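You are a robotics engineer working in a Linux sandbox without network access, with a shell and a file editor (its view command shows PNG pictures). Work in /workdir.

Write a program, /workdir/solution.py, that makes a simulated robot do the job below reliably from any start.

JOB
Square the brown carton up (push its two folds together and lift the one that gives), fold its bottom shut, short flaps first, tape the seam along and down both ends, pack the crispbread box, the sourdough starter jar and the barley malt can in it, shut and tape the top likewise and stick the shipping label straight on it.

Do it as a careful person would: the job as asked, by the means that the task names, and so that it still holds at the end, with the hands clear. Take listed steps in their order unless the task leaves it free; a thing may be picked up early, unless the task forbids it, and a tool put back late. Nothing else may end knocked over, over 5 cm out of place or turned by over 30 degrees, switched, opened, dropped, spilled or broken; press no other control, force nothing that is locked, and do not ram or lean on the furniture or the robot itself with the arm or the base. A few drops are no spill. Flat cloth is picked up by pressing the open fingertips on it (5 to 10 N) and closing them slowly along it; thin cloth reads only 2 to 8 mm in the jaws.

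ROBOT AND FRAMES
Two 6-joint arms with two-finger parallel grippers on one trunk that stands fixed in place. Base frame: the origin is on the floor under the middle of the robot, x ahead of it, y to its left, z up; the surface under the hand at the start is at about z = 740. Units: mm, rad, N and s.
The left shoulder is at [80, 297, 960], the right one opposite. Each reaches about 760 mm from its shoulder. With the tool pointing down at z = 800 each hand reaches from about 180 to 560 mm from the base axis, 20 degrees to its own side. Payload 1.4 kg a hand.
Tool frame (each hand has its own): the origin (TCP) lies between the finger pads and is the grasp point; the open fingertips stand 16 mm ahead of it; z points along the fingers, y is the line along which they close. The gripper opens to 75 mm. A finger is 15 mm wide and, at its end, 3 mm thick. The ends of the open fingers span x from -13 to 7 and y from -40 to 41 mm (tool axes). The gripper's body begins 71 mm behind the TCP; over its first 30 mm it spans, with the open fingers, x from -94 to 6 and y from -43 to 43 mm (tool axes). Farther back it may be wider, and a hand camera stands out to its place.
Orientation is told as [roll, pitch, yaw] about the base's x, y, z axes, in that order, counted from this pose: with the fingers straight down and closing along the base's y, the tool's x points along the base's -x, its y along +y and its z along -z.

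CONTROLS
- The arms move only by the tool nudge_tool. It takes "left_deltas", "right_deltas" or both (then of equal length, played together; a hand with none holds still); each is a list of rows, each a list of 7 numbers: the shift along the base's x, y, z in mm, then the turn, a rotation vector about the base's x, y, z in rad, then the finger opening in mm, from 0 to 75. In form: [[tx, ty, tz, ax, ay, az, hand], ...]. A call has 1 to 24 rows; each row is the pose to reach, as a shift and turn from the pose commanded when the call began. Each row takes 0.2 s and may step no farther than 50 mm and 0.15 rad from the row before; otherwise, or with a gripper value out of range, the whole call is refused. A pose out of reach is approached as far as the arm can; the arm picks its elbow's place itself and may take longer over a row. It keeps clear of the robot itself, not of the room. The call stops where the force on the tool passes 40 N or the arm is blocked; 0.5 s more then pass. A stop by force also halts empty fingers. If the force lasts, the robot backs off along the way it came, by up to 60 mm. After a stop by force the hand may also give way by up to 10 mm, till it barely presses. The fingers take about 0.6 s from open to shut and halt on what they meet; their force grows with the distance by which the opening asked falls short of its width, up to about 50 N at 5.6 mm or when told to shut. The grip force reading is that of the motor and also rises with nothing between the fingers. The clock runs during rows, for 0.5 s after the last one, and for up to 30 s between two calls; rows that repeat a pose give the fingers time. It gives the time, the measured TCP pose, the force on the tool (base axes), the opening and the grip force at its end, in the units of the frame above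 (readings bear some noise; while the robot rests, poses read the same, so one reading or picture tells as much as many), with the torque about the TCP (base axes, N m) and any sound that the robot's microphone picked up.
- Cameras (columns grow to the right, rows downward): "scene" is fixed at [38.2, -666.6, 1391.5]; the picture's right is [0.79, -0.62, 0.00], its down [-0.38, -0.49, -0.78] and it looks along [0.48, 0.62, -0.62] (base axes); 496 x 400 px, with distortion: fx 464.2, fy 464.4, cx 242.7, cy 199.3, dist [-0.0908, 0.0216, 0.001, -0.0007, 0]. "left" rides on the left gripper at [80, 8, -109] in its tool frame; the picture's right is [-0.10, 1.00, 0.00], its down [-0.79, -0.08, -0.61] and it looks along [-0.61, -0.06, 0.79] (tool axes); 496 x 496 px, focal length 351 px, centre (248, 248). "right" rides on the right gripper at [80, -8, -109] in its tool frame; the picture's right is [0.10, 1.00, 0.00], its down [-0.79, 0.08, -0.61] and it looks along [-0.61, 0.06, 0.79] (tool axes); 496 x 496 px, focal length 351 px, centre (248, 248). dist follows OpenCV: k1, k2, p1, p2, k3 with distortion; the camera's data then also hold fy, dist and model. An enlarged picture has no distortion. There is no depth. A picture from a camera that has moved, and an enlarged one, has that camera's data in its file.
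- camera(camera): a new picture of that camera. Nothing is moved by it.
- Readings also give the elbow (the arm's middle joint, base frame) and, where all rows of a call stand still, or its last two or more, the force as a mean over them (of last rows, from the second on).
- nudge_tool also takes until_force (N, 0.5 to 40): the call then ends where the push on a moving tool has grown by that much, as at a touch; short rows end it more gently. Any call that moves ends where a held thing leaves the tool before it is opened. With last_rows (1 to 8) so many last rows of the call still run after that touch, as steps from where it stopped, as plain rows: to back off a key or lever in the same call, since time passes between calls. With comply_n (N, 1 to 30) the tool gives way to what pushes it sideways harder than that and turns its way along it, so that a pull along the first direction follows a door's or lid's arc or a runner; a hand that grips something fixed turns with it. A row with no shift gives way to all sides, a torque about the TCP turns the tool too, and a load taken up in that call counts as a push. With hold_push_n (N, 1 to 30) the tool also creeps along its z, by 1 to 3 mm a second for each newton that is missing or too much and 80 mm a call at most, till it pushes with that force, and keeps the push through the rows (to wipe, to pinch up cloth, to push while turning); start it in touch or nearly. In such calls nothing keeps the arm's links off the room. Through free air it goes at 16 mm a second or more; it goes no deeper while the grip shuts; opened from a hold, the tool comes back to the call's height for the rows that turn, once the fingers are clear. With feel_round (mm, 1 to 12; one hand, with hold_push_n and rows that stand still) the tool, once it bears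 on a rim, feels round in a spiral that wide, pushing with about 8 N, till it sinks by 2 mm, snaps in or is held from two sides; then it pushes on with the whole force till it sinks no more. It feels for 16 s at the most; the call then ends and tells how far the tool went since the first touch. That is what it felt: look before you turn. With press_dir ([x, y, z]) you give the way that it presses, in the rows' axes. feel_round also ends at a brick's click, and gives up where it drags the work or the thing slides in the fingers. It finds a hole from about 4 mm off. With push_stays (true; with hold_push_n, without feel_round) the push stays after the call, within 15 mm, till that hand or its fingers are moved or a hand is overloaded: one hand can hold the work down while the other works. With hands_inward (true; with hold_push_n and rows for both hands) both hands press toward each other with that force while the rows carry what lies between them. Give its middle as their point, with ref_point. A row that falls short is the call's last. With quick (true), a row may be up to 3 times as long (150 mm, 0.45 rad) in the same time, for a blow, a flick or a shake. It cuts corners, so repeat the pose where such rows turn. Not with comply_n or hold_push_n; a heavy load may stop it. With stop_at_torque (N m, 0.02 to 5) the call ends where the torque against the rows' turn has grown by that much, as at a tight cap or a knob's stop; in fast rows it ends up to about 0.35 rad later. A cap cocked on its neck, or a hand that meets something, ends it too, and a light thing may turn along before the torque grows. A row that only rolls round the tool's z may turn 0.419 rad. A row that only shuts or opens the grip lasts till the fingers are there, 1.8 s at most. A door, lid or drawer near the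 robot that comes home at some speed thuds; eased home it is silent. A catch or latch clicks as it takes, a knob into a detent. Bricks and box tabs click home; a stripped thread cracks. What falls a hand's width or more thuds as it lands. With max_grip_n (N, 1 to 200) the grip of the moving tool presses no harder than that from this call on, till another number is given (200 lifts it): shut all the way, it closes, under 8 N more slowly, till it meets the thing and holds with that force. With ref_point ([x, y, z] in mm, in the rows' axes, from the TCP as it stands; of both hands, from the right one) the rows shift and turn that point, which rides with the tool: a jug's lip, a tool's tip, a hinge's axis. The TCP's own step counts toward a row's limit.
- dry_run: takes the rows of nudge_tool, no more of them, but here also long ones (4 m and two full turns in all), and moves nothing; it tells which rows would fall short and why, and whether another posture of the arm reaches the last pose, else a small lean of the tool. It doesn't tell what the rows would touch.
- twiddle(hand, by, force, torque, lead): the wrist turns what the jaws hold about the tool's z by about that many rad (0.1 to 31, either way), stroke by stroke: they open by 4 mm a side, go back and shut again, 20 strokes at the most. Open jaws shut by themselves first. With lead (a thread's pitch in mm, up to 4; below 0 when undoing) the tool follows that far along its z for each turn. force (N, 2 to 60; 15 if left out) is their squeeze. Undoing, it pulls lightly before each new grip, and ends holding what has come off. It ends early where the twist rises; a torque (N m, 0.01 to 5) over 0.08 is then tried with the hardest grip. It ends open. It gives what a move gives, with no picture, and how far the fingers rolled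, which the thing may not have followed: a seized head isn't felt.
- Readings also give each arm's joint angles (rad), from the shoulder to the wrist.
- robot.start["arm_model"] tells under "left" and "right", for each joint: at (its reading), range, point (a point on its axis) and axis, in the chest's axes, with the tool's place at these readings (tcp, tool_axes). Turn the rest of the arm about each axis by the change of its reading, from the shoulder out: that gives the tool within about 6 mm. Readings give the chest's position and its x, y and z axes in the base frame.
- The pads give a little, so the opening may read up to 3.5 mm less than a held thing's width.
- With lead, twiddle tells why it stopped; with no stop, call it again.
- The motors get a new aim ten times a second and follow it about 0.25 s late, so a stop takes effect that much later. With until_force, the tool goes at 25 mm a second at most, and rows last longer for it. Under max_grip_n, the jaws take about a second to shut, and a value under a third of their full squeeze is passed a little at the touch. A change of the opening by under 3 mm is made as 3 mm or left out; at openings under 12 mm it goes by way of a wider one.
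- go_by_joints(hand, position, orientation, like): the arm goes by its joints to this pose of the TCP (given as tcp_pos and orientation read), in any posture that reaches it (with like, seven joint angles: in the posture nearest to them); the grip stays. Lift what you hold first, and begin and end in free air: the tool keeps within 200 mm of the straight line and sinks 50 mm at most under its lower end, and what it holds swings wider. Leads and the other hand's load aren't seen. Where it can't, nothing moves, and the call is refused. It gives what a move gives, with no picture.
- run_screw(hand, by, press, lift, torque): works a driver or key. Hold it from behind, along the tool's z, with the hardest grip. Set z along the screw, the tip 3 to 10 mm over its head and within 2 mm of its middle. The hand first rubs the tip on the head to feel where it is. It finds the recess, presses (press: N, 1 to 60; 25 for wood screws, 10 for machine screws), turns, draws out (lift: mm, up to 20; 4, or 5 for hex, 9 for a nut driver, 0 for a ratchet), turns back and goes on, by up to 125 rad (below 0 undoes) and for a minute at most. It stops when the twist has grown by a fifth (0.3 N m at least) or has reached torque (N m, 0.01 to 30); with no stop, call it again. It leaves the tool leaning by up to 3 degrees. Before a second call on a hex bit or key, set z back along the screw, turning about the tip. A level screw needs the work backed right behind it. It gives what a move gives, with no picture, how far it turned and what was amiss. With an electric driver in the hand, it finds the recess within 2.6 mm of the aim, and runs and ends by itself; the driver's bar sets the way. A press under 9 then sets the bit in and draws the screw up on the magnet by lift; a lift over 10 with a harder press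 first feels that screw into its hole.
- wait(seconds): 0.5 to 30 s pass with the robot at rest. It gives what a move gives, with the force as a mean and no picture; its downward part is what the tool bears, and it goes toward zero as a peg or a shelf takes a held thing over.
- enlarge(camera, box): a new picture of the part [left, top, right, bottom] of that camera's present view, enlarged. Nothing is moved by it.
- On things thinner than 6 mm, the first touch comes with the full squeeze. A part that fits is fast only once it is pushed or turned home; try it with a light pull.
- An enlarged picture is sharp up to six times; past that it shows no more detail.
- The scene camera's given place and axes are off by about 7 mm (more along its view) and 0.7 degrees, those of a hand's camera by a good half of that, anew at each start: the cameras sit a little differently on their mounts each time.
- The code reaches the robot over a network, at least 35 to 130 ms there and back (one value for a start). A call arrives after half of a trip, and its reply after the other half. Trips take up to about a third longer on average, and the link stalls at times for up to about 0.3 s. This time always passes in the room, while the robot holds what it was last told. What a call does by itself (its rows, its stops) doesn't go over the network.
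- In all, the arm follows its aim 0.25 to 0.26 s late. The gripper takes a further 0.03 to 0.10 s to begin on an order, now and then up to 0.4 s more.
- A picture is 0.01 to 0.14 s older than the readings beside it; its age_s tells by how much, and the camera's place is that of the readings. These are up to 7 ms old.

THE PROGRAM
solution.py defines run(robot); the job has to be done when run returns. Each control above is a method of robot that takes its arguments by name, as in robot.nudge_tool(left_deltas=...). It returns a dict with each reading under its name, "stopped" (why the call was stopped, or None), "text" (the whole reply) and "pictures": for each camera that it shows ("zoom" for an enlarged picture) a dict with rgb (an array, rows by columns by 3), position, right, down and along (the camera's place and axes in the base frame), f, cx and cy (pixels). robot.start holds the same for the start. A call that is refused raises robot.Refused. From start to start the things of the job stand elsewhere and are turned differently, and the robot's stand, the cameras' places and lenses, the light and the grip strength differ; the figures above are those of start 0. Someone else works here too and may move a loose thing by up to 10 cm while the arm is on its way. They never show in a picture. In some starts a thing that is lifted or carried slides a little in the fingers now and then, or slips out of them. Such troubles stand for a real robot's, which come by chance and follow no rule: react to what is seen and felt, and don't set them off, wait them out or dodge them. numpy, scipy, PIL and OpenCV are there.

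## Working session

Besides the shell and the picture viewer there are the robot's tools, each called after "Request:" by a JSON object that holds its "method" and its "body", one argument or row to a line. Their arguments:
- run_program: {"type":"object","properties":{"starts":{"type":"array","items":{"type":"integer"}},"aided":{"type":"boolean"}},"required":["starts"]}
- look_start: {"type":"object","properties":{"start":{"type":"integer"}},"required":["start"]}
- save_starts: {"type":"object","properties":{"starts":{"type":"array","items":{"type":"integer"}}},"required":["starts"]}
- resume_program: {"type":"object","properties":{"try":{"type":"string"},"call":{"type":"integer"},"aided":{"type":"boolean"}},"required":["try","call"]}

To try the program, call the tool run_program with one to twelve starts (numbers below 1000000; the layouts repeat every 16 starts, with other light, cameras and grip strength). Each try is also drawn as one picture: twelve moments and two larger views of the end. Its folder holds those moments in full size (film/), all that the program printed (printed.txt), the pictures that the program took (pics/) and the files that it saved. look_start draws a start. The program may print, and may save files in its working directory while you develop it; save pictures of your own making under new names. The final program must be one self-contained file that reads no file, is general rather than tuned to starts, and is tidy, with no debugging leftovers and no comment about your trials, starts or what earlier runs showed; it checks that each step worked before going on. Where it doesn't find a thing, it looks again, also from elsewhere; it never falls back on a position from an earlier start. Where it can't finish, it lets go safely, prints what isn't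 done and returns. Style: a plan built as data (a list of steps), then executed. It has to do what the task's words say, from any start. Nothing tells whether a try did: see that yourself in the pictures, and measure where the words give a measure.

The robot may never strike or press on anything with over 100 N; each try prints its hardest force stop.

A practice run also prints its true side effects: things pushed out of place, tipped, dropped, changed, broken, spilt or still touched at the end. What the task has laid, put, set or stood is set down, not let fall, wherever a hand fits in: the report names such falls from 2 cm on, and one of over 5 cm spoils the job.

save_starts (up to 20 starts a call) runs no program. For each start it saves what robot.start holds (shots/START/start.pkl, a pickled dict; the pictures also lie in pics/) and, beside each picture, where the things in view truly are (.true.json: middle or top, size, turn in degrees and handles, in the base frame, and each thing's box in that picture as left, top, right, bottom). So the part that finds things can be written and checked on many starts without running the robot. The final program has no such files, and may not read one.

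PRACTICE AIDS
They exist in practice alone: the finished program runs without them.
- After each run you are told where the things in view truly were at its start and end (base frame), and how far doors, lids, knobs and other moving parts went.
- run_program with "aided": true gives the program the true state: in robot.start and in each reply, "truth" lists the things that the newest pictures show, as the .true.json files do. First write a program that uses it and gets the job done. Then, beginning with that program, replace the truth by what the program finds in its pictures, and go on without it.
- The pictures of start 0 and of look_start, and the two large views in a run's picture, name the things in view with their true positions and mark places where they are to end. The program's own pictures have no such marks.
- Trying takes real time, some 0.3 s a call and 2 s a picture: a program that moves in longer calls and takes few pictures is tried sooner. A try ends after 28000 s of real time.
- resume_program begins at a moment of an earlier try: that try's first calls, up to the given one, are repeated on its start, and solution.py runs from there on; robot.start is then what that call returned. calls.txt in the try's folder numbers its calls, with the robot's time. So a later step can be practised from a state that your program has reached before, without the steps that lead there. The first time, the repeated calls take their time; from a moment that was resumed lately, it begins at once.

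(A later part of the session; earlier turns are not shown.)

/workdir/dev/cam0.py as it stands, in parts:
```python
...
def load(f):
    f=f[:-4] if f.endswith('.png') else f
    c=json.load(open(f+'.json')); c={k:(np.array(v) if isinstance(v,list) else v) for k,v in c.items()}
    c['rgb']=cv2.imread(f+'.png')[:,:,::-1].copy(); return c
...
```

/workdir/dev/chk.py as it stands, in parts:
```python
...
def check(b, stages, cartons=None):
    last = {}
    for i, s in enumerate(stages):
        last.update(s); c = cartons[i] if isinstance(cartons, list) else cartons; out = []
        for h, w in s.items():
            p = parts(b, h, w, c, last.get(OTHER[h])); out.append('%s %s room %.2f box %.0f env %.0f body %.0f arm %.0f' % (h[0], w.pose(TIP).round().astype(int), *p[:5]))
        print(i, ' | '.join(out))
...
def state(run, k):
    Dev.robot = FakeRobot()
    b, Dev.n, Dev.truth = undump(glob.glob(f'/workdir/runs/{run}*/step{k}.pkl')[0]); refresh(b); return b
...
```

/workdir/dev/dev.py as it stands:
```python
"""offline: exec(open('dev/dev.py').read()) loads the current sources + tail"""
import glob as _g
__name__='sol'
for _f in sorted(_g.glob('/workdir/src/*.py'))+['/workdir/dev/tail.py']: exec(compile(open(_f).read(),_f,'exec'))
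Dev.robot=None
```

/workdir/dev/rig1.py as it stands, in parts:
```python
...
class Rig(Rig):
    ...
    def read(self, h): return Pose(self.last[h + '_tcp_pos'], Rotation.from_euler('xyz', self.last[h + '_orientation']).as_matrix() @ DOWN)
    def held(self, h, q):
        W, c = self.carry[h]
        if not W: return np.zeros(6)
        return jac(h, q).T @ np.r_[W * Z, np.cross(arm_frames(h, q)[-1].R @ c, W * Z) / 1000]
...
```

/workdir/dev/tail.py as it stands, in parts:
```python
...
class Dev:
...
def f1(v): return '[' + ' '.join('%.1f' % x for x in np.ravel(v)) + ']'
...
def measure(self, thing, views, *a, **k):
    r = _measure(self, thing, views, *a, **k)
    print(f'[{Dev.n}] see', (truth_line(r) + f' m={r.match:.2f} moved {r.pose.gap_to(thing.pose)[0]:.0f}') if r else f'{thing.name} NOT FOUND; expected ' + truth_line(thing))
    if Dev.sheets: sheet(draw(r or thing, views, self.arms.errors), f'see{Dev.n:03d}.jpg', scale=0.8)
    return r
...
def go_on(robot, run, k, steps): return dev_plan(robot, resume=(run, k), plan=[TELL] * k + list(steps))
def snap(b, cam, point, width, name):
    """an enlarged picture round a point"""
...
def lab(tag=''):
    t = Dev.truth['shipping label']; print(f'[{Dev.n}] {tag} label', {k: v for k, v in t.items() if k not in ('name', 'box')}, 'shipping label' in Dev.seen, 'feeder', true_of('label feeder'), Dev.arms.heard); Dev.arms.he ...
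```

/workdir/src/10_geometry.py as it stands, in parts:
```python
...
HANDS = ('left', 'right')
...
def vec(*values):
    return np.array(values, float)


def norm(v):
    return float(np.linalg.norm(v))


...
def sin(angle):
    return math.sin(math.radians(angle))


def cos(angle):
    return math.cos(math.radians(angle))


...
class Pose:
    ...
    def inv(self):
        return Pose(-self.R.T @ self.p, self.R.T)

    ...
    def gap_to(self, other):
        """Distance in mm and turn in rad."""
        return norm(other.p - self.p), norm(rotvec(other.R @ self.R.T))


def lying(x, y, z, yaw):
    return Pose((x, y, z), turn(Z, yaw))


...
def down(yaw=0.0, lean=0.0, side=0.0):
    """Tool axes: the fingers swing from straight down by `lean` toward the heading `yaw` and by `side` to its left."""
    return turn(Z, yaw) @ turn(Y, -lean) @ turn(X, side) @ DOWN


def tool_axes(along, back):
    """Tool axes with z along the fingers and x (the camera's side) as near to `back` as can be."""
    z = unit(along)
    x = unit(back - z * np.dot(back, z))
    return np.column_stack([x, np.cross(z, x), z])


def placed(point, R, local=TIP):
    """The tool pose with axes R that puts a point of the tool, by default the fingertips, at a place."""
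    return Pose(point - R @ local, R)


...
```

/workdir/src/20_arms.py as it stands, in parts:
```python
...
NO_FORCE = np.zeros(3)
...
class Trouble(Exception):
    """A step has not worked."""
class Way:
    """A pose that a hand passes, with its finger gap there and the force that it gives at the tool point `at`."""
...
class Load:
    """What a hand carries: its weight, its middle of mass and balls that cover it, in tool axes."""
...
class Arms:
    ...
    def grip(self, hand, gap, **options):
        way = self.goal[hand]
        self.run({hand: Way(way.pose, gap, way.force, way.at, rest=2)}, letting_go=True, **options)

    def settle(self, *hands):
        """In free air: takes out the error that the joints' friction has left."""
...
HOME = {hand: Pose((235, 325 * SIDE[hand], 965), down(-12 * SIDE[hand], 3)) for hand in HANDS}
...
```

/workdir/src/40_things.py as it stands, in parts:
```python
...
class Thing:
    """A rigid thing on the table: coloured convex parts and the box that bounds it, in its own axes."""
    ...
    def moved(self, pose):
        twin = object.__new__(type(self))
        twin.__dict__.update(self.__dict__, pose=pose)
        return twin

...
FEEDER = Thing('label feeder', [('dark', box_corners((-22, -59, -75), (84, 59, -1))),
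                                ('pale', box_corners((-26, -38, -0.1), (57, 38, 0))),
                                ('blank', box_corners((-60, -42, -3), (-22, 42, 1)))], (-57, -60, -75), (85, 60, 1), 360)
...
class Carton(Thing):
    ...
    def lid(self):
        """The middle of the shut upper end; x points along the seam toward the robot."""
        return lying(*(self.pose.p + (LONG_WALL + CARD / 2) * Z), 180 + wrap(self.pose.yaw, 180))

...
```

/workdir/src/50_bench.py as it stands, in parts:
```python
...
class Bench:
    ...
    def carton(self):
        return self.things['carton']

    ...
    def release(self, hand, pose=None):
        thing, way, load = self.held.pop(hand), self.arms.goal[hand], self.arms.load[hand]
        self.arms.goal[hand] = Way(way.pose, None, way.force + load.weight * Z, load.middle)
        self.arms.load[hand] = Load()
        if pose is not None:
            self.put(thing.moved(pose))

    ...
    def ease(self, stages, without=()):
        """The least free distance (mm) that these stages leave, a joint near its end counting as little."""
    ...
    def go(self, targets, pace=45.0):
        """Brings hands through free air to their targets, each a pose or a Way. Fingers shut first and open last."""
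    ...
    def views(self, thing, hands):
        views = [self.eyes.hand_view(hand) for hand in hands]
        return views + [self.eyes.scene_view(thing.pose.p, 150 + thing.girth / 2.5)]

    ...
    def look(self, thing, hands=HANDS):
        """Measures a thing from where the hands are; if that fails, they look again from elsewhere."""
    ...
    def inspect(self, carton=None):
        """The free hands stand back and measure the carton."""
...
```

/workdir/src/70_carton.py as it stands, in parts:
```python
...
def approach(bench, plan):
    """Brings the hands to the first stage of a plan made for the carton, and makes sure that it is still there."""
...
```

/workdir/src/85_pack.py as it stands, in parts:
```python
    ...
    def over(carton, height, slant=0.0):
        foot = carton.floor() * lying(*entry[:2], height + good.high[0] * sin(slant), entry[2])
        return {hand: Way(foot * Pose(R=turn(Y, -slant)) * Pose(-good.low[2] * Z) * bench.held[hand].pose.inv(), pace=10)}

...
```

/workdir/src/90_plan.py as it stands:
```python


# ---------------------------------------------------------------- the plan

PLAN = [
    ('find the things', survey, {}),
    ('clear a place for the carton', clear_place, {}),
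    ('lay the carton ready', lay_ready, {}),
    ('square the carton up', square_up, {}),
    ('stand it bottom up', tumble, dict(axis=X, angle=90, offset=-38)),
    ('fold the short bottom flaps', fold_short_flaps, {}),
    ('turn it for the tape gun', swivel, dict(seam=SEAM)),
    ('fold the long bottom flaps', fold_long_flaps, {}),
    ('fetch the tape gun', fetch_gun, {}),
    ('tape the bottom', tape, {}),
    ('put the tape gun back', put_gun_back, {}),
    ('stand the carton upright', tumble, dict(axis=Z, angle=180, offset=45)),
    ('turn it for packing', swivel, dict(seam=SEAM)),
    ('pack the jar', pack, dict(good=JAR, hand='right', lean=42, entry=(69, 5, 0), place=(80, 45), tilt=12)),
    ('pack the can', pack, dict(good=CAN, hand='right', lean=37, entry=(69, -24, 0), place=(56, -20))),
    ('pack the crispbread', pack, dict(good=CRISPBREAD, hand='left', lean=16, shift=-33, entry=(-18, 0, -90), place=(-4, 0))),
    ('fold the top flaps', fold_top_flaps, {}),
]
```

Request:
{"method": "resume_program", "body": {
  "try": "080_start4",
  "call": 533,
  "aided": true
}}

```text
start 4: the program ran to its end; ended at 921 s after 28 calls; force stops 0; side effects: pk label is still touched; picture: runs/081_start4/film.png
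truly, at the start (base frame, mm): crispbread box middle [374.0, 374.0, 773.0], turned -178.0 degrees; brown carton inside top [400.0, 75.0, 818.0], turned -90.0 degrees; sourdough starter jar middle [333.0, -216.0, 776.0], turned -179.0 degrees; barley malt can middle [304.0, -420.0, 775.0], turned 76.0 degrees; shipping label middle [520.0, 345.0, 815.0], turned -90.0 degrees; brown carton back bottom flap middle [356.0, -75.0, 751.0], turned to 0.0 degrees (shut 90.0, open 0.0); brown carton front bottom flap middle [356.0, 75.0, 742.0], turned to 0.0 degrees (shut 90.0, open 0.0); brown carton back wall middle [445.0, -75.0, 751.0], turned to 178.0 degrees (shut 90.0, open 0.0); brown carton left bottom flap middle [360.0, 110.0, 748.0], turned to 0.0 degrees (shut 90.0, open 0.0); brown carton left wall middle [445.0, 110.0, 748.0], turned to 2.0 degrees (shut 90.0, open 0.0); brown carton back top flap middle [534.0, -75.0, 751.0], turned to 0.0 degrees (shut 90.0, open 0.0); brown carton left top flap middle [530.0, 110.0, 748.0], turned to 0.0 degrees (shut 90.0, open 0.0); brown carton front top flap middle [534.0, 75.0, 742.0], turned to 0.0 degrees (shut 90.0, open 0.0); label feeder middle [546.0, 345.0, 777.0], turned -90.0 degrees; bakery door lever middle [139.0, 586.0, 1021.0], turned to -0.0 degrees (shut 0.0, open 40.0)
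truly, at the end (base frame, mm): brown carton middle [382.0, 86.0, 794.0], turned 31.0 degrees; shipping label middle [430.0, 67.0, 872.0], turned -58.0 degrees; brown carton front top flap middle [402.0, 53.0, 844.0], turned to 90.1 degrees (shut 90.0, open 0.0); brown carton back top flap middle [447.0, -9.0, 843.0], turned to 90.0 degrees (shut 90.0, open 0.0); brown carton left top flap middle [360.0, -15.0, 838.0], turned to 92.6 degrees (shut 90.0, open 0.0); brown carton right top flap middle [488.0, 59.0, 840.0], turned to 89.8 degrees (shut 90.0, open 0.0); brown carton left wall middle [328.0, -36.0, 793.0], turned to 87.4 degrees (shut 90.0, open 0.0); brown carton back wall middle [467.0, -42.0, 792.0], turned to 92.6 degrees (shut 90.0, open 0.0); brown carton front bottom flap middle [401.0, 54.0, 743.0], turned to 90.0 degrees (shut 90.0, open 0.0); brown carton right wall middle [520.0, 80.0, 793.0], turned to 87.4 degrees (shut 90.0, open 0.0); brown carton left bottom flap middle [360.0, -14.0, 746.0], turned to 89.7 degrees (shut 90.0, open 0.0); label feeder middle [546.0, 345.0, 777.0], turned -90.0 degrees; red tape gun middle [582.0, -332.0, 769.0], turned 9.0 degrees; carton leaflet middle [824.0, 0.0, 873.0], turned -90.0 degrees
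truly, parts that move: brown carton back bottom flap turns from 90 (shut) to 0 (open) degrees: 0 at the start, 0 to 0 on the way, 0 at the end; brown carton front bottom flap turns from 90 (shut) to 0 (open) degrees: 0 at the start, 0 to 90 on the way, 90 at the end; brown carton back wall turns from 90 (shut) to 0 (open) degrees: 178 at the start, 92.6 to 178 on the way, 92.6 at the end; brown carton left bottom flap turns from 90 (shut) to 0 (open) degrees: 0 at the start, 0 to 89.7 on the way, 89.7 at the end; brown carton left wall turns from 90 (shut) to 0 (open) degrees: 2 at the start, 2 to 87.4 on the way, 87.4 at the end; brown carton back top flap turns from 90 (shut) to 0 (open) degrees: 0 at the start, 0 to 90.3 on the way, 90 at the end; brown carton left top flap turns from 90 (shut) to 0 (open) degrees: 0 at the start, 0 to 92.7 on the way, 92.6 at the end; brown carton front top flap turns from 90 (shut) to 0 (open) degrees: 0 at the start, 0 to 90.3 on the way, 90.1 at the end
```

```bash
cd /workdir && W=200 dev/s | sed "s/'size': \[76.0, 114.0, 0.0\], //; s/True feeder.*t0//; s/\[-372.*//"; dev/snaps 3 400
```

```text
#### 081_start4
== step 59 after call 533 clock 882.9 real 0 tug
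[534] -41 15 label {'centre': [437.0, 67.0, 856.0], 'yaw': -58.0, 'tilt': 15, 'foot_top_z': [845.0, 868.0]}   
      in spot [1.6 0.8 11.1] tip [-39.6 -1.7 20.0] [-371.9 -228.1 109.9]
[535] -38 25 label {'centre': [436.0, 69.0, 859.0], 'yaw': -58.0, 'tilt': 25, 'foot_top_z': [845.0, 874.0]}   
      in spot [1.9 3.0 14.1] tip [-38.1 0.5 25.6] [-371.9 -228.1 110.0]
[537] -32 40 label {'centre': [439.0, 71.0, 865.0], 'yaw': -58.0, 'tilt': 45, 'foot_top_z': [845.0, 885.0]}   
      in spot [5.5 3.1 20.1] tip [-30.6 0.6 36.6] [-371.9 -228.2 110.1]
[539] -26 55 label {'centre': [444.0, 72.0, 877.0], 'yaw': -59.0, 'tilt': 32, 'foot_top_z': [850.0, 904.0]}   
      in spot [10.2 1.4 32.1] tip [-25.1 -1.0 55.9] [-371.8 -228.2 110.1]
[540] -26 70 label {'centre': [444.0, 72.0, 892.0], 'yaw': -59.0, 'tilt': 32, 'foot_top_z': [865.0, 920.0]}   
      in spot [10.2 1.4 47.1] tip [-24.8 -0.8 71.1] [-371.8 -228.2 110.2]
[542] -26 55 label {'centre': [444.0, 72.0, 878.0], 'yaw': -59.0, 'tilt': 33, 'foot_top_z': [850.0, 906.0]}   
      in spot [10.2 1.4 33.1] tip [-25.0 -0.4 57.1] [-371.8 -228.2 110.2]
[543] -32 40 label {'centre': [441.0, 73.0, 867.0], 'yaw': -58.0, 'tilt': 25, 'foot_top_z': [845.0, 890.0]}   
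      in spot [8.2 3.8 22.1] tip [-30.9 0.9 40.7] [-371.8 -228.2 110.3]
[544] -38 25 label {'centre': [438.0, 71.0, 859.0], 'yaw': -58.0, 'tilt': 15, 'foot_top_z': [845.0, 874.0]}   
      in spot [4.6 3.7 14.1] tip [-36.6 -0.2 25.5] [-371.8 -228.2 110.3]
[545] -41 15 label {'centre': [435.0, 69.0, 855.0], 'yaw': -58.0, 'tilt': 10, 'foot_top_z': [845.0, 866.0]}   
      in spot [1.0 3.6 10.1] tip [-40.3 0.4 17.5] [-371.7 -228.3 110.4]
[546] -42 8 label {'centre': [435.0, 69.0, 851.0], 'yaw': -58.0, 'tilt': 1, 'foot_top_z': [845.0, 857.0]}   
      in spot [1.0 3.6 6.1] tip [-40.8 -0.0 8.9] [-371.7 -228.3 110.4]
== step 60 after call 546 clock 898.3 real 30 dab
[550] pressed label {'centre': [435.0, 69.0, 851.0], 'yaw': -58.0, 'tilt': 0, 'foot_top_z': [845.0, 857.0]}      
      in spot [1.0 3.6 6.1] tip [-40.9 -0.2 8.8] [43.1 -5.5 8.0]
[550]  l tip=[401.4 43.7 853.7] e=[1.1 0.3 0.8] F=[0.8 6.0 2.7] gap=0.3
[550]  r tip=[475.5 83.5 852.9] e=[-0.4 2.7 1.9] F=[1.0 0.2 7.9] gap=0.0
== step 61 after call 553 clock 913.5 real 64 tug
[554] -41 15 label {'centre': [436.0, 68.0, 854.0], 'yaw': -58.0, 'tilt': 9, 'foot_top_z': [845.0, 863.0]}      
      in spot [1.3 2.2 9.1] tip [-40.0 -0.7 16.0] [-373.9 -224.9 107.5]
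[555] -38 25 label {'centre': [435.0, 70.0, 860.0], 'yaw': -58.0, 'tilt': 28, 'foot_top_z': [845.0, 875.0]}   
      in spot [1.5 4.4 15.1] tip [-37.9 1.4 27.0] [-374.1 -224.9 107.4]
[557] -32 40 label {'centre': [439.0, 72.0, 865.0], 'yaw': -58.0, 'tilt': 47, 'foot_top_z': [845.0, 885.0]}   
      in spot [6.0 4.0 20.1] tip [-30.2 1.3 37.1] [-374.2 -224.8 107.4]
[559] -26 55 label {'centre': [436.0, 69.0, 870.0], 'yaw': -58.0, 'tilt': 79, 'foot_top_z': [845.0, 895.0]}   
      in spot [1.9 3.0 25.1] tip [-24.7 1.2 46.8] [-374.4 -224.8 107.3]
[560] -26 70 label {'centre': [430.0, 67.0, 872.0], 'yaw': -58.0, 'tilt': 89, 'foot_top_z': [846.0, 898.0]}   
      in spot [-4.3 4.5 27.1] tip [-26.8 2.0 50.2] [-374.4 -224.9 107.1]
== step 62 after call 561 clock 921.0 real 83 END
```

View /workdir/tmp/a.png

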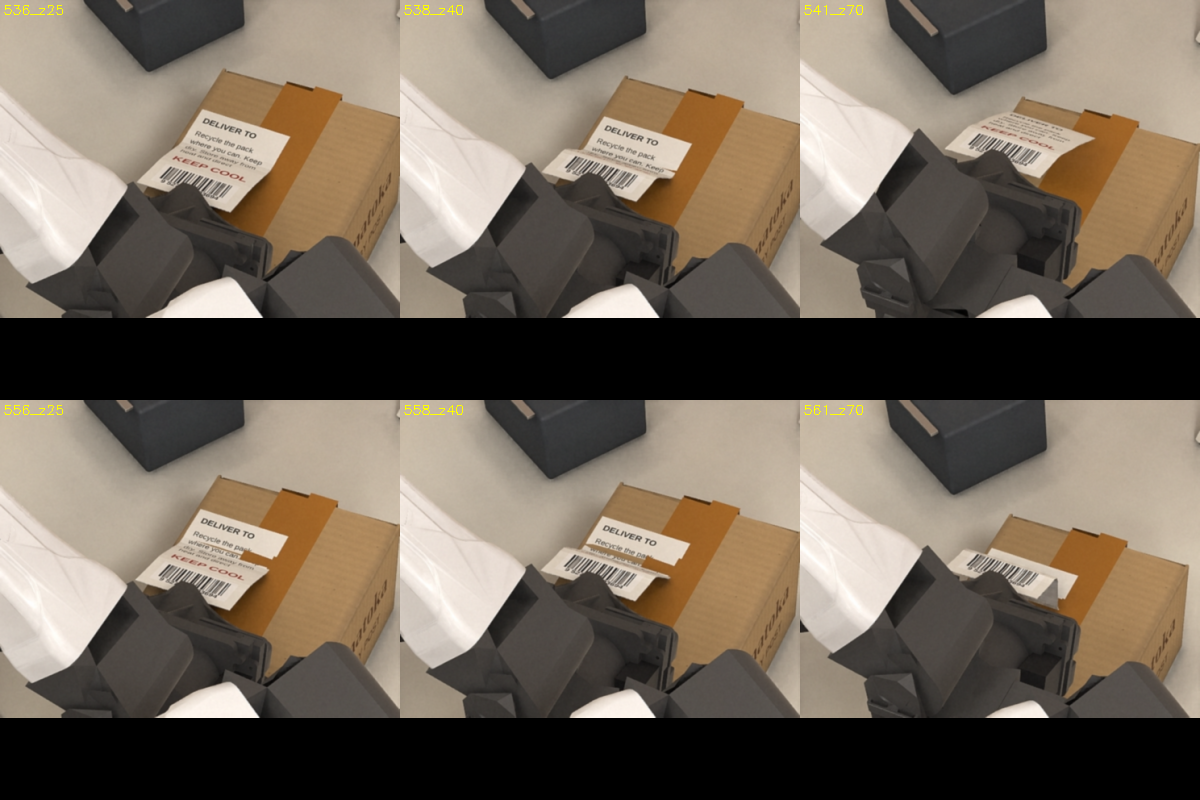

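```bash
cd /workdir
cat src/60_goods.py src/70_carton.py
```

```text
# ---------------------------------------------------------------- taking and setting down

HOVER = 45.0


def backed_off(pose, distance=HOVER):
    return pose.shifted(-distance * pose.R[:, 2])


def hand_for(thing):
    return 'left' if thing.pose.p[1] > 0 else 'right'


def grips_on(thing, leans):
    """Tool poses, in the thing's axes, that take it by its top."""
    yaws, shifts = (range(0, 360, 20), (0,)) if thing.round_one else ((0, 180), (0, -22))
    return [Pose(shift * heading(yaw) + (thing.high[2] - 20) * Z, down(yaw, lean))
            for lean in leans for yaw in yaws for shift in shifts]


def grip_ease(bench, hand, thing, grip):
    pose = thing.pose * grip
    return bench.ease([{hand: Way(pose, 75)}, {hand: Way(backed_off(pose), 75)}], without=[thing.name])


def take(bench, hand, thing, grip, gap=75.0):
    """Closes the hand on a thing, after a last look from just above it."""
    arms = bench.arms
    for _ in range(4):
        bench.go({hand: Way(backed_off(thing.pose * grip), gap)})
        seen = bench.look(thing, [hand])
        moved, thing = (seen.pose * grip).gap_to(backed_off(arms.aim(hand), -HOVER)), seen
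        if moved[0] < 12 and moved[1] < 0.15:
            break
    else:
        raise Trouble(f'the {thing.name} does not stay put')
    if grip_ease(bench, hand, thing, grip) < -8 and thing.name != GUN.name:
        raise Trouble(f'there is no room for the fingers at the {thing.name}')
    pose = thing.pose * grip
    arms.run({hand: Way(backed_off(pose, HOVER - 12), pace=12)}, {hand: Way(pose, pace=10, rest=1)})
    arms.settle(hand)
    arms.grip(hand, 0, max_grip_n=thing.squeeze)
    if abs(arms.opening(hand) + 1.5 - thing.width) > 7:
        raise Trouble(f'the fingers have missed the {thing.name}')
    bench.hold(hand, thing, arms.pose(hand).inv() * thing.pose)


def set_down(bench, hand, pose, gap=75.0, away=None):
    """Lowers what the hand holds from just above that pose, opens the fingers and draws them away."""
    arms, thing = bench.arms, bench.held[hand]
    tool = pose * thing.pose.inv()
    arms.run({hand: Way(tool.shifted(9 * Z), pace=8)},
             {hand: Way(tool, force=-(1.5 + thing.weight) * Z, at=thing.pose.p, pace=4, rest=2)})
    bench.release(hand, pose)
    arms.run({hand: Way(tool, gap, rest=3)}, letting_go=True)
    arms.run({hand: Way(backed_off(tool, HOVER + 10) if away is None else tool.shifted(away), pace=12)})


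def move_aside(bench, thing, spot):
    hand = hand_for(thing)
    goals = [lying(*level(spot, thing.pose.p[2]), yaw)
             for yaw in (range(0, 360, 40) if thing.round_one else bearing(spot - FOOT[hand]) + vec(0, 180))]
    grips = sorted(grips_on(thing, (5, 20)), key=lambda grip: -min(25.0, grip_ease(bench, hand, thing, grip)))[:8]
    grip, goal = max(itertools.product(grips, goals), key=lambda pair: min(
        grip_ease(bench, hand, thing, pair[0]), grip_ease(bench, hand, thing.moved(pair[1]), pair[0]), 25.0)
        - 3 * pair[1].gap_to(thing.pose)[1])
    take(bench, hand, thing, grip)
    bench.lift(hand, 22)
    bench.go({hand: goal.shifted(22 * Z) * bench.held[hand].pose.inv()}, pace=25)
    set_down(bench, hand, goal)
    bench.look(bench.things[thing.name], [hand])


def clear_place(bench):
    """Chooses where to square the carton up, and moves the goods out of the way of that work."""
    def rehearsal(site):
        stages, carton, track = [], bench.carton, [bench.carton]
        while not lies_ready(carton, site):
            moves, cartons = flat_shift(carton, site)
            stages, carton, track = stages + moves, cartons[-1], track + cartons
        return stages + squaring(carton), track

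    def merit(site):
        stages, track = rehearsal(site)
        rim = np.vstack([carton.footprint() for carton in track[3:]] + [level(site, TABLE + 5)])
        free = [off_block(rim, 0, *bench.things[name].block()) for name in (GUN.name, FEEDER.name)]
        free.append(bench.ease(stages, without=['carton'] + [good.name for good in GOODS]) + 10)
        return min(*free, 20.0) - 0.02 * abs(site[1] + 30)

    bench.flat_site = max((bench.site + y * Y for y in range(-110, 51, 20)), key=merit)
    stages, track = rehearsal(bench.flat_site)
    stages.append({'right': Way(bench.gun_home * GUN_GRIP['right'], 50)})
    balls = np.vstack([np.column_stack([way.pose(on_tool[:, :3]), on_tool[:, 3]]) for stage in stages
                       for hand, way in stage.items() for on_tool in [hand_balls(hand, 40)]])
    swept = [carton.block() for carton in track] + [block(Pose(bench.site), (-200, -220, 0), (200, 260, 200))]

    def freedom(thing, spots):
        others = [other.block() for name, other in bench.things.items() if name not in (thing.name, 'carton')]
        middles, radii = spots[:, None] + thing.balls[:, :3] @ thing.pose.R.T, thing.balls[:, 3]
        return np.min([off_balls(middles, radii, balls[:, :3], balls[:, 3])]
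                      + [off_block(middles, radii, *part) for part in swept], 0), \
            np.min([off_block(middles, radii, *part) for part in others], 0)

    for good in sorted(GOODS, key=lambda good: -abs(bench.things[good.name].pose.p[1])):
        thing = bench.things[good.name]
        hand, now = hand_for(thing), freedom(thing, thing.pose.p[None])[0][0]
        if now > 15:
            continue
        spots = np.array([(x, y, thing.pose.p[2]) for x in np.arange(bench.edge + thing.high[0] + 15, 540, 10)
                          for y in np.arange(bench.ends[0] + 25, bench.ends[1] - 20, 10) if y * SIDE[hand] > 0])
        work, neighbours = freedom(thing.moved(Pose(thing.pose.p)), spots)
        merits = np.minimum(np.minimum(work, 45), neighbours - 5) - 0.03 * np.linalg.norm(spots - thing.pose.p, axis=1)
        if work[np.argmax(merits)] > now + 10:
            move_aside(bench, thing, spots[np.argmax(merits)])


# ---------------------------------------------------------------- squaring the carton up

def leaning(hand, point, yaw, side, lean=8):
    """Tool axes that lean forward as far as it takes to reach a point with the fingertips."""
    while lean < 45 and joints_for(hand, placed(point, down(yaw, lean, side)))[1] < 0.25:
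        lean += 4
    return down(yaw, lean, side)


def lies_ready(carton, site):
    return abs(wrap(carton.pose.yaw + 90)) < 7 and norm((carton.pose.p - site)[:2]) < 18


def flat_shift(carton, site):
    """Stages in which two fingertips take the flat carton by opposite edges toward the site, and its track."""
    askew = wrap(carton.pose.yaw + 90)
    if abs(askew) <= 45:
        across, angle = -185 * X, -askew
    else:
        across = max((125.6 * Y, -125.6 * Y, 185 * X, -185 * X), key=lambda v: (carton.pose.R @ unit(v))[1])
        slant = wrap(bearing(carton.pose.R @ across) - 90)
        angle = float(np.clip(math.copysign(36, askew) - askew, -54 - slant, 54 - slant))
    toward_robot = np.cross(Z, unit(across)) * np.clip(carton.pose.p[0] - 440, 0, 38)
    there = Pose(level(site, carton.pose.p[2]), carton.pose.R)
    poses = [carton.pose, carton.pose.toward(there, 0.5), there] + [there.turned(Z, angle * k / 4) for k in range(1, 5)]

    def stage(pose, out, height, force, pace):
        ways = {}
        for hand, s in SIDE.items():
            inward = -s * pose.R @ unit(across)
            point = level(pose(s * across + toward_robot) - (2.5 + out) * inward, TABLE + 2 + height)
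            R = leaning(hand, point, 0.6 * wrap(bearing(pose.R @ across) - 90), -12 * s)
            ways[hand] = Way(placed(point, R), 0, force * inward, pace=pace)
        return ways

    return [stage(poses[0], 14, 50, 0, 30), stage(poses[0], 14, 12, 0, 15), stage(poses[0], 12, 0, 0, 5),
            *[stage(pose, 0, 0, 5, 5 if pose is poses[0] else 9) for pose in poses],
            stage(poses[-1], 10, 2, 0, 5), stage(poses[-1], 16, 60, 0, 15)], [carton.moved(pose) for pose in poses]


def approach(bench, plan):
    """Brings the hands to the first stage of a plan made for the carton, and makes sure that it is still there."""
    for _ in range(4):
        carton = bench.carton
        stages = plan(carton)
        bench.go(stages[0])
        if bench.look(carton, [hand for hand in stages[0] if hand not in bench.held]).pose.gap_to(carton.pose)[0] < 10:
            return plan(bench.carton)
    raise Trouble('the carton does not stay put')


def lay_ready(bench):
    """Slides the flat carton to the site, with a fold toward each hand."""
    for _ in range(6):
        if lies_ready(bench.inspect(), bench.flat_site):
            return
        stages = approach(bench, lambda carton: flat_shift(carton, bench.flat_site)[0])
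        bench.arms.run(*stages[:2])
        bench.arms.settle(*HANDS)
        bench.arms.run(*stages[2:])
        bench.put(flat_shift(bench.carton, bench.flat_site)[1][-1])
    raise Trouble('the flat carton does not come round')


HOOK_GAP = 40.0
LOWER_TIP, UPPER_TIP = TIP - HOOK_GAP / 2 * Y, TIP + HOOK_GAP / 2 * Y


def squaring(carton, height=9.5):
    """Stages: the left fingertips stop one fold, the right ones push the other at that height, lift it and bend it over."""
    along, middle = heading(carton.pose.yaw), level(carton.pose.p, TABLE)
    axes = {'left': down(carton.pose.yaw + 90, 8, -30), 'right': down(carton.pose.yaw + 90, 8, 30)}

    def stop(out, above, force=0.0, pace=5):
        push = force * along - (1.5 * Z if force else 0)
        return Way(placed(middle - (186 + out) * along + above * Z, axes['left']), 0, push, pace=pace)

    def prise(out, above, force=0.0, pace=4, rest=0):
        point = middle + (185 + out) * along + (height + above) * Z
        return Way(placed(point, axes['right'], LOWER_TIP), HOOK_GAP, -force * along, LOWER_TIP, pace, rest)

    def bend(fold, push=0.0, seat=0.0, above=0.0, pace=6, rest=0):
        wall = cos(fold) * along + sin(fold) * Z
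        point = middle + 38 * along + WIDE * wall + (CARD + 2 + above) * Z
        return Way(placed(point, axes['right'], LOWER_TIP), HOOK_GAP, -push * along - seat * wall, LOWER_TIP, pace, rest)

    stages = [{'left': stop(10, 50), 'right': prise(16, 40)}, {'left': stop(8, 14, pace=15), 'right': prise(14, 10, pace=15)},
              {'left': stop(7, 7), 'right': prise(10, 0, rest=1)}, {'left': stop(2, 2), 'right': prise(3, 0)},
              {'left': stop(0, 2, 6), 'right': prise(0, 0, 6, rest=2)},
              {'left': stop(0, 2, 22), 'right': prise(0, 0, 22, rest=1)},
              {'left': stop(0, 2, 22), 'right': prise(-4, 25, 22, 3)},
              {'left': stop(0, 2, 18), 'right': prise(-11, 48, 18, 4, rest=1)}]
    stages += [{'left': stop(0, 2, push + seat * cos(fold)), 'right': bend(fold, push, seat)}
               for fold, push, seat in ((35, 6, 7), (48, 5, 6), (60, 4.5, 6), (75, 4, 6), (90, 4, 6), (102, 4, 7))]
    stages += [{'left': stop(25, 20, pace=10)}, {'left': stop(70, 90, pace=30)}, {'left': stop(90, 170, pace=30)}]
    stages += [{'right': bend(fold, 5.5, 7, rest=3 * (fold > 135))} for fold in (114, 126, 137)]
    stages += [{'right': bend(fold, 0.5, 3, pace=5)} for fold in (125, 112, 100, 88)]
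    stages += [{'right': bend(87, above=above, pace=pace)} for above, pace in ((10, 4), (50, 20))]
    return stages


def square_up(bench):
    arms, height = bench.arms, 9.5

    def span():
        return norm(arms.tip('left') - arms.pose('right')(LOWER_TIP))

    for _ in range(5):
        stages = approach(bench, lambda carton: squaring(carton, height))
        flat = bench.carton
        arms.run(*stages[1:3])
        arms.settle('right')
        arms.run(*stages[3:5])
        if span() < 362:
            height -= 2
        else:
            arms.run(stages[5])
            pushed = span()
            arms.run(*stages[6:8])
            if span() < pushed - 2:
                break
            height += 1.5
        arms.run(*stages[4:2:-1], stages[1])
    else:
        raise Trouble('the carton does not open')
    arms.run(*stages[8:])
    tube = bench.inspect(flat.posed(flat.pose.shifted(-WIDE / 2 * flat.pose.R[:, 0]), 90).doubting(fold=15))
    if abs(tube.fold - 90) > 10:
        raise Trouble('the carton is not square')


# ---------------------------------------------------------------- turning it over and round

SEAM = 32.0


def tumbling(carton, axis, angle, offset, goal):
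    """Stages that tip the carton over by that angle, away from the robot, and the carton after them.

    Closed fingertips press the two walls across `axis`, at `offset` along the carton's y, and it swings between them.
    """
    half, depth = (LONG / 2 + CARD, WIDE / 2 + CARD) if axis[0] else (WIDE / 2 + CARD, LONG / 2 + CARD)
    across = 90 + wrap(bearing(carton.pose.R @ axis) - 90, 180)
    landed = carton.posed(Pose(goal, carton.pose.turned(heading(across), angle).turned(Z, 90 - across).R))
    start, end = carton.pose(offset * Y), landed.pose(offset * Y)
    pivot = level(end - depth * X, TABLE)
    high = TABLE + norm(end - pivot) + 20

    def stage(point, line, lean, squeeze=0.0, weight=0.0, out=0.0, pace=12):
        return {hand: Way(placed(point + s * (half + out) * heading(line), down(line - 90, lean, -35 * s)), 0,
                          -s * squeeze * heading(line) - weight * Z, pace=pace) for hand, s in SIDE.items()}

    def arc(tilt):
        return pivot + turn(Y, -tilt) @ (end - pivot)

    stages = [stage(start + 15 * Z, across, 42, out=32), stage(start, across, 42, out=12), stage(start, across, 42, 5, pace=4)]
    if angle == 90:
        stages += [stage(start + 50 * Z, across, 30, 5), stage(level(start, high), across, 8, 5)]
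    else:
        stages += [stage(level(start, high), across, 42, 5), stage(level(arc(25), high), 90, 42, 5)]
    stages += [stage(level(arc(25), high), 90, -6, squeeze) for squeeze in (5, 3.5)]
    stages += [stage(arc(tilt) + tilt / 4 * Z, 90, -6, 4.5, 1.5 * (tilt == 0), pace=6) for tilt in (25, 16, 8, 0)]
    return stages + [stage(end, 90, -6, out=8, pace=4), stage(end + 5 * Z, 90, -6, out=35)], landed


def tumble(bench, axis, angle, offset):
    """Tips the carton over in the air and sets it down on the table."""
    goal = level(vec(max(455.0, bench.edge + (100 if axis[0] else 135)), 0), TABLE)
    stages = approach(bench, lambda carton: tumbling(carton, axis, angle, offset, goal)[0])
    bench.arms.run(*stages[1:])
    bench.inspect(tumbling(bench.carton, axis, angle, offset, goal)[1].doubting(fold=5))


def swivelling(carton, goal, hand, wall, shift, yaw, lean):
    """Stages in which a hand takes a standing long flap by its edge and slides the carton to the goal pose."""
    hinge = carton.hinge(carton.upper_end, wall)
    grip = Pose(hinge((0, shift, FLAP - 12)), down(bearing(hinge.R[:, 1]) + yaw, lean))
    poses = [carton.pose.toward(goal, share) * carton.pose.inv() * grip for share in (0.25, 0.5, 0.75, 1)]
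    ways = [Way(backed_off(grip), 50), Way(grip, 50, pace=12, rest=1), Way(grip, 0, rest=3)]
    ways += [Way(pose.shifted(2 * Z), 0, pace=12) for pose in poses]
    return [{hand: way} for way in ways + [Way(poses[-1], 0, rest=1), Way(poses[-1], 50, rest=2), Way(backed_off(poses[-1]), 50)]]


def swivel(bench, seam):
    """Brings the standing carton to the site, with its long walls on the bearing `seam`."""
    arms = bench.arms

    def goal(carton):
        return Pose(level(bench.site + 40 * cos(seam) * Y, carton.pose.p[2]),
                    turn(Z, wrap(seam - carton.pose.yaw, 180)) @ carton.pose.R)

    for _ in range(4):
        carton = bench.carton
        shift, angle = carton.pose.gap_to(goal(carton))
        if shift < 20 and angle < 0.09:
            return
        hand, *hold = max(itertools.product(HANDS, (0, 2), (-70, -35, 0, 35, 70), (0, 180), (15, 28, 42)), key=lambda choice: min(
            40.0, bench.ease(swivelling(carton, goal(carton), *choice), ['carton'])) - 0.03 * abs(choice[2]))
        bench.go({OTHER[hand]: HOME[OTHER[hand]]})
        stages = approach(bench, lambda carton: swivelling(carton, goal(carton), hand, *hold))
        arms.run(*stages[1:], letting_go=True, max_grip_n=25)
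        bench.inspect(bench.carton.moved(goal(bench.carton)).doubting(fold=5))
    raise Trouble('the carton does not come round')
```

```bash
cd /workdir && cat src/75_flaps.py src/85_pack.py
```

```text
# ---------------------------------------------------------------- folding the flaps

# How far a flap is folded in, how far from its hinge it is pushed, and how hard.
LONG_FOLD = ((3, 66, 3), (15, 65, 5.5), (30, 63, 6), (45, 60, 6.5), (60, 56, 7.5), (75, 52, 9), (91, 50, 13))
SHORT_FOLD = ((10, 58, 3), (30, 57, 4), (50, 56, 4.5), (70, 55, 5), (90, 55, 5.5), (107, 55, 5.5))
LONG_REST, SHORT_REST = 49.0, 95.0


def on_flap(hinge, R, fold, radius, force=0.0, out=0.0, gap=0, local=TIP, pace=8, rest=0):
    """The Way that has a fingertip on the outside of a flap, or `out` from it."""
    outward = vec(-cos(fold), 0, sin(fold))
    point = hinge(radius * vec(sin(fold), 0, cos(fold)) + (CARD / 2 + 3 + out) * outward)
    return Way(placed(point, R, local), gap, -force * hinge.R @ outward, local, pace, rest)


def pinching(carton, wall, yaw):
    """Ways in which one finger folds a short flap in, the jaws press it back against its wall, and they leave it."""
    hinge = carton.hinge(carton.upper_end, wall)
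    yaw += wrap(bearing(hinge.R[:, 1]) - yaw, 180)
    hinge, R = hinge.shifted(-25 * heading(yaw)), down(yaw, 10)
    inner = np.sign(R[:, 1] @ hinge.R[:, 0]) * Y

    def way(fold, radius=55, force=0.0, gap=62, lean=10, **more):
        return on_flap(hinge, down(yaw, lean), fold, radius, force, gap=gap, local=TIP + (gap / 2 + 1.5) * inner, **more)

    folding = [way(0, 100, out=20, lean=20), way(0, 60, out=12, pace=15)] + [way(*station) for station in SHORT_FOLD]
    pressing = [way(124, force=5, gap=58), way(140, force=3.5, gap=48), way(155, force=2, gap=38), way(167, gap=26),
                Way(placed(hinge((3.5, 0, -52)), R), 0, pace=8, rest=3)]
    leaving = [way(167, gap=26, rest=1), way(155, gap=38), way(140, gap=50), way(124), way(100), way(90, out=90, lean=20, pace=25)]
    return folding, pressing, leaving


def together(**ways):
    """Stages out of a list of Ways for each hand."""
    return [dict(zip(ways, stage)) for stage in zip(*ways.values())]


def with_flaps(carton, angle, walls):
    twin = carton.posed().doubting()
    twin.flaps[carton.upper_end, list(walls)] = angle
    return twin


def fold_short_flaps(bench):
    """Both hands crease the short flaps so far that they stay down."""
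    arms = bench.arms

    def stages(carton, part):
        return together(**{hand: pinching(carton, carton.facing(s * Y), 0)[part] for hand, s in SIDE.items()})

    arms.run(*approach(bench, lambda carton: stages(carton, 0))[1:])
    arms.run(*stages(bench.carton, 1), letting_go=True, max_grip_n=20)
    pinched = [arms.opening(hand) for hand in HANDS]
    arms.run(*stages(bench.carton, 2), letting_go=True)
    bench.inspect(with_flaps(bench.carton, SHORT_REST, (1, 3)).doubting(fold=5))


def on_long_flap(carton, hand, fold, radius, force=0.0, side=None, **more):
    """The Way that has a closed fingertip on the long flap of the hand's own side."""
    hinge = carton.hinge(carton.upper_end, carton.facing(SIDE[hand] * heading(SEAM + 90)))
    side = np.interp(fold, (45, 90), (8, 25)) if side is None else side
    R = down(SEAM, {'left': 27, 'right': 42}[hand], -SIDE[hand] * side)
    return on_flap(hinge.shifted(-25 * heading(SEAM)), R, fold, radius, force, **more)


def long_folding(carton, hand):
    """Ways that fold that flap down."""
    return [on_long_flap(carton, hand, 0, 75, out=25), on_long_flap(carton, hand, 0, 66, out=8, pace=12),
            *[on_long_flap(carton, hand, *station) for station in LONG_FOLD]]


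def bracing(pin, pushes):
    """Ways in which a fingertip that pins the carton down also takes up a share of the other hand's pushes."""
    return [Way(pin.pose, pin.gap, pin.force - 0.5 * level(push.force, 0), pin.at) for push in pushes]


def fold_second_long_flap(bench):
    """The right fingertip keeps its flap and the carton down while the left one folds; then both leave."""
    carton = bench.carton
    pushes = long_folding(carton, 'left')
    bench.arms.run(*together(left=pushes, right=bracing(on_long_flap(carton, 'right', 91, 50, 16), pushes))[1:])
    bench.arms.run(*[{hand: on_long_flap(carton, hand, fold, radius, force, 25, out=out) for hand in HANDS}
                     for fold, radius, force, out in ((88, 50, 6, 0), (70, 50, 3, 0), (55, 52, 0, 0), (45, 55, 0, 10), (35, 65, 0, 40))])
    carton = with_flaps(carton, LONG_REST, (0, 2))
    bench.inspect(carton.doubting(fold=3, flaps=[(carton.upper_end, wall) for wall in (0, 2)]))


def fold_long_flaps(bench):
    """One after the other; for the first, the left fingertip backs the carton low on its own flap."""
    def stages(carton):
        stops = [on_long_flap(carton, 'left', 0, 75, 0, 33, out=25), on_long_flap(carton, 'left', 0, 30, 0, 33, out=8, pace=12)]
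        stops += [on_long_flap(carton, 'left', 2, 30, force * cos(fold), 33) for fold, _, force in LONG_FOLD]
        return together(left=stops, right=long_folding(carton, 'right'))

    bench.arms.run(*approach(bench, stages)[1:], {'left': on_long_flap(bench.carton, 'left', 0, 35, 0, 33, out=12)})
    fold_second_long_flap(bench)


def on_far_flap(carton, fold, radius=55, force=0.0, lean=26, **more):
    """The Way that has a left fingertip on the far short flap, left of where the right long flap lands."""
    hinge = carton.hinge(TOP, carton.facing(heading(SEAM))).shifted(15 * heading(SEAM + 90))
    return on_flap(hinge, down(SEAM - 90, lean, 8), fold, radius, force, gap=70, local=TIP - 36.5 * Y, **more)


def fold_top_flaps(bench):
    """The goods leave room to crease only the near short flap; the left hand keeps the far one down for the long flap."""
    arms = bench.arms

    def near(carton):
        return pinching(carton, carton.facing(-heading(SEAM)), SEAM + 90)

    def folding(carton):
        far = [on_far_flap(carton, 0, 100, lean=35, out=20), on_far_flap(carton, 0, 60, out=12, pace=15)]
        return together(right=near(carton)[0], left=far + [on_far_flap(carton, *station) for station in SHORT_FOLD])

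    arms.run(*approach(bench, folding)[1:])
    carton = bench.carton
    pin = on_far_flap(carton, 100, 55, 22)
    arms.run({'left': pin})
    arms.run(*together(right=near(carton)[1]), letting_go=True, max_grip_n=20)
    arms.run(*together(right=near(carton)[2]), letting_go=True)
    carton = bench.put(with_flaps(carton, 100, (1, 3)))
    ways = long_folding(carton, 'right')
    bench.go({'right': ways[0]})
    arms.run(*together(right=ways, left=bracing(pin, ways))[1:-2])
    arms.run({'left': Way(pin.pose)}, {'left': Way(pin.pose.shifted(60 * heading(SEAM + 20) + 75 * Z), pace=15)})
    arms.run(*together(right=ways[-2:]))
    carton = bench.put(with_flaps(carton, 90, [carton.facing(heading(SEAM - 90))]))
    bench.go({'left': long_folding(carton, 'left')[0]})
    fold_second_long_flap(bench)


# ---------------------------------------------------------------- packing

ASIDE = mirrored(270, 280, 1000, -50, 15, 0)
OVER_FLAPS = 190.0


def best_taken(bench, hand, thing, grip):
    """Of the turns that leave the thing looking the same, the one that suits the grip best."""
    twins = [thing.moved(thing.pose.turned(Z, angle)) for angle in range(0, 360, thing.period or 15)]
    return max(twins, key=lambda twin: min(30.0, grip_ease(bench, hand, twin, grip))
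               - 0.02 * abs(wrap(twin.pose.yaw - bearing(twin.pose.p - FOOT[hand]))))


def pack(bench, good, hand, lean, entry, place, shift=0.0, tilt=0.0):
    """Lowers a good between the flaps at `entry` (x, y, yaw on the carton's floor) and brings it to `place` (x, y).

    Tilted, it gets nearer to a long wall than the fingers could bring it upright.
    """
    arms, other = bench.arms, OTHER[hand]
    grip = Pose((shift, 0, good.high[2] - 16), down(0, lean))
    bench.go({other: Way(ASIDE[other], 75)})
    take(bench, hand, best_taken(bench, hand, bench.things[good.name], grip), grip)
    bench.lift(hand, 30)

    def over(carton, height, slant=0.0):
        foot = carton.floor() * lying(*entry[:2], height + good.high[0] * sin(slant), entry[2])
        return {hand: Way(foot * Pose(R=turn(Y, -slant)) * Pose(-good.low[2] * Z) * bench.held[hand].pose.inv(), pace=10)}

    approach(bench, lambda carton: [{**over(carton, OVER_FLAPS, 14), other: Way(ASIDE[other])}])
    floor, ways_in = bench.carton.floor(), [over(bench.carton, *station) for station in ((OVER_FLAPS, 14), (115,), (50,))]
    arms.run(*ways_in)
    goal = floor * lying(*place, -good.low[2], entry[2])
    edge = floor((place[0], place[1] - np.sign(tilt) * good.high[1], 0))
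    set_down(bench, hand, goal.turned(floor.R[:, 0], tilt, edge), good.width + 8, 60 * Z)
    bench.packed[good.name] = bench.things.pop(good.name).moved(bench.carton.pose.inv() * goal)
    arms.run(*ways_in[1::-1])
```

```bash
cd /workdir && cat > src/87_label.py <<'E'


# ---------------------------------------------------------------- the label

LABEL = Thing('shipping label', FEEDER.shapes[1:], (-57, -38, 0), (57, 38, 1), 180)
HANGING_LABEL = Load(balls=[(x, 0, z, 26) for x in (-20, 20) for z in (30, 60, 90)])
# Where the fingertips go, along the label and above it, as they lay it down from its far end on.
LAYING = ((-24, 85), (-26, 55), (-32, 40), (-38, 25), (-41, 15), (-42, 8))


def at_label(pose, along, height, gap=None, tilt=18, pace=6):
    """The Way that has the left hand's jaws over and under the near end of a label with that pose."""
    R = pose.R @ tool_axes(vec(cos(tilt), 0, -sin(tilt)), Y)
    return {'left': Way(placed(pose((along, 0, height)), R), gap, pace=pace)}


def take_label(bench):
    """Pinches the end that stands out from the feeder, with the fingers as level as the arm allows, and peels."""
    def pinch(feeder, tilt):
        stations = ((-90, 60, 40), (-80, tilt / 6, 40), (-42, tilt / 6, 40), (-42, tilt / 6, 0), (-36, 25, 0), (-22, 110, 0))
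        return [at_label(feeder.pose, *station, tilt, 10) for station in stations]

    def plan(feeder):
        return max((pinch(feeder, tilt) for tilt in range(18, 46, 4)), key=lambda s: min(15, bench.ease(s, [feeder.name])))

    arms = bench.arms
    stages = approach(bench, plan, FEEDER.name)
    arms.run(*stages[1:3])
    arms.settle('left')
    arms.grip('left', 0, max_grip_n=200)
    arms.run(*stages[4:], letting_go=True)
    bench.held['left'], arms.load['left'] = LABEL, HANGING_LABEL


def label_spot(carton):
    """Lengthwise on the left long flap."""
    return carton.lid() * lying(0, -33, 0, 180)


def seen_label(bench, hands):
    """The pose of the label on the lid, in the axes of its spot."""
    spot = label_spot(bench.carton)
    found = bench.measure(LABEL.moved(spot), bench.views(LABEL.moved(spot), hands))
    if found is None:
        raise Trouble('the label is not on the carton')
    return spot.inv() * found.pose


def on_label(pose, hand, along, across, height, force=NO_FORCE):
    """The Way that has closed fingertips on the label."""
    R, low = (down(pose.yaw + 88, 45, -20), 7) if hand == 'right' else (down(pose.yaw - 20, 15), 2)
    return {hand: Way(placed(pose((along, across, height + low)), R), 0, pose.R @ force, pace=8)}


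def stick_label(bench):
    """Lays the label on lightly, so that it can still be put right, then tacks its far end and rubs it down."""
    arms = bench.arms
    if 'left' not in bench.held:
        bench.go({'right': HOME['right']})
        take_label(bench)
    approach(bench, lambda carton: [at_label(label_spot(carton), -24, 120)])
    aim = spot = label_spot(bench.carton)
    for tries_left in (2, 1, 0):
        arms.run(*[at_label(aim, *station) for station in LAYING], letting_go=True)
        miss = seen_label(bench, [])
        if norm(miss.p) < 7 and abs(miss.yaw) < 2.5 or not tries_left:
            break
        arms.run(*[at_label(aim, *station) for station in LAYING[::-1]], letting_go=True)
        aim = aim * miss.inv()
    bench.release('left')
    bench.go(on_label(spot, 'right', 42, -8, 35))
    arms.run(on_label(spot, 'right', 42, -8, 5), on_label(spot, 'right', 42, -8, 0, -6 * Z))
    arms.grip('left', 14)
    arms.run(at_label(aim, -65, 11), at_label(aim, -85, 14), at_label(aim, -110, 40, pace=15), letting_go=True)
    arms.run(on_label(spot, 'right', 42, -8, 5), on_label(spot, 'right', 42, -8, 35))
    bench.go({'right': HOME['right']})


def rub_label(bench):
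    pose = label_spot(bench.carton) * seen_label(bench, [])
    bench.go(on_label(pose, 'left', 50, 0, 35))
    for across in (0, -25, 25):
        stroke = ((50, 15), (50, 4), (50, 0, -8 * Z), (40, 0, vec(-2.5, 0, -8)), (-50, 0, vec(-2.5, 0, -8)), (-50, 0), (-50, 15))
        bench.arms.run(*[on_label(pose, 'left', along, across, *rest) for along, *rest in stroke])
    bench.inspect()
    if abs(seen_label(bench, HANDS).yaw) > 6:
        raise Trouble('the label is askew')
E
python3 - <<'E'
s=open('src/70_carton.py').read()
old=s[s.index('def approach'):s.index('def lay_ready')]
new='''def approach(bench, plan, name='carton'):
    """Brings the hands to the first stage of a plan made for a thing, and makes sure that it is still there."""
    for _ in range(4):
        thing = bench.things[name]
        stages = plan(thing)
        bench.go(stages[0])
        if bench.look(thing, [hand for hand in stages[0] if hand not in bench.held]).pose.gap_to(thing.pose)[0] < 10:
            return plan(bench.things[name])
    raise Trouble(f'the {name} does not stay put')


'''
open('src/70_carton.py','w').write(s.replace(old,new))
s=open('src/90_plan.py').read()
s=s.replace("""    ('fold the top flaps', fold_top_flaps, {}),
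""","""    ('fold the top flaps', fold_top_flaps, {}),
    ('fetch the tape gun again', fetch_gun, {}),
    ('tape the top', tape, {}),
    ('put the tape gun back again', put_gun_back, {}),
    ('stick the label on', stick_label, {}),
    ('rub the label down', rub_label, {}),
""")
open('src/90_plan.py','w').write(s)
E
cat > tmp/t.py <<'E'
exec(open('/workdir/dev/chk.py').read())
b=state('075',54); f=label_spot(b.carton)
check(b,[on_label(f,'left',x,y,0) for x in (50,-50) for y in (-25,25)],b.carton)
L = {0:(594,367,-102),1:(573,384,-74),2:(560,319,-61),3:(682,290,-84),4:(520,345,-90),5:(495,415,-67),6:(527,293,-90),7:(620,209,-93),8:(503,473,-58),9:(570,345,-90),10:(620,385,-89),11:(526,392,-113),12:(580,315,-95),13:(489,364,-119),14:(610,327,-98),15:(552,446,-100)}
b.ends=(-450,540)
for k,(x,y,yaw) in L.items():
    p=lying(x,y,815,yaw+90)
    print(k,[round(b.ease([at_label(p,*s,tilt) for s in ((-90, 60, 40), (-80, tilt / 6, 40), (-42, tilt / 6, 40), (-22, 110, 0))],[FEEDER.name])) for tilt in range(18,46,4)])
E
python3 tmp/t.py
cat > dev/exp.py <<'E'
def fin(b):
    lab('end'); t = Dev.truth['shipping label']; print(f1(label_spot(b.carton).inv()(vec(*t['centre']))))
    snap(b, 'left', b.carton.lid().p, 300, 'end'); snap(b, 'right', b.carton.lid().p, 300, 'end'); snap(b, 'scene', b.carton.lid().p, 300, 'end')
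    b.go({'right': HOME['right'], 'left': Way(placed(vec(520, 120, 1000), down(-10, 35)), 75)})
    snap(b, 'left', vec(790, -50, 810), 200, 'leaflet'); b.go(HOME)
def run(robot):
    go_on(robot, '075_start4', 54, [*PLAN[-2:], ('fin', fin, {})])
E
dev/build
```

```text
0 l [492  70 847] room 0.52 box 29 env 116 body 141 arm 99
1 l [465 113 847] room 0.67 box 29 env 116 body 149 arm 99
2 l [407  18 847] room 0.61 box 29 env 116 body 135 arm 99
3 l [380  60 847] room 0.73 box 29 env 116 body 115 arm 99
0 [17, 38, 34, 30, 27, 24, 22]
1 [10, 35, 60, 60, 60, 60, 60]
2 [19, 19, 19, 19, 21, 24, 28]
3 [18, 18, 18, 19, 22, 21, 20]
4 [-48, -17, 16, 25, 33, 40, 48]
5 [-28, 3, 26, 34, 40, 47, 55]
6 [-36, -6, 25, 32, 40, 47, 55]
7 [-16, -16, -17, -14, -12, -10, -4]
8 [-4, 24, 45, 52, 59, 60, 60]
9 [-10, 16, 43, 54, 60, 60, 60]
10 [21, 44, 60, 60, 59, 59, 58]
11 [-6, -16, -25, -31, -36, -39, -42]
12 [-5, 21, 47, 59, 60, 60, 60]
13 [-38, -48, -55, -61, -64, -66, -67]
14 [14, 38, 54, 52, 51, 50, 49]
15 [24, 17, 11, 5, 1, -3, -6]
2198 lines
```

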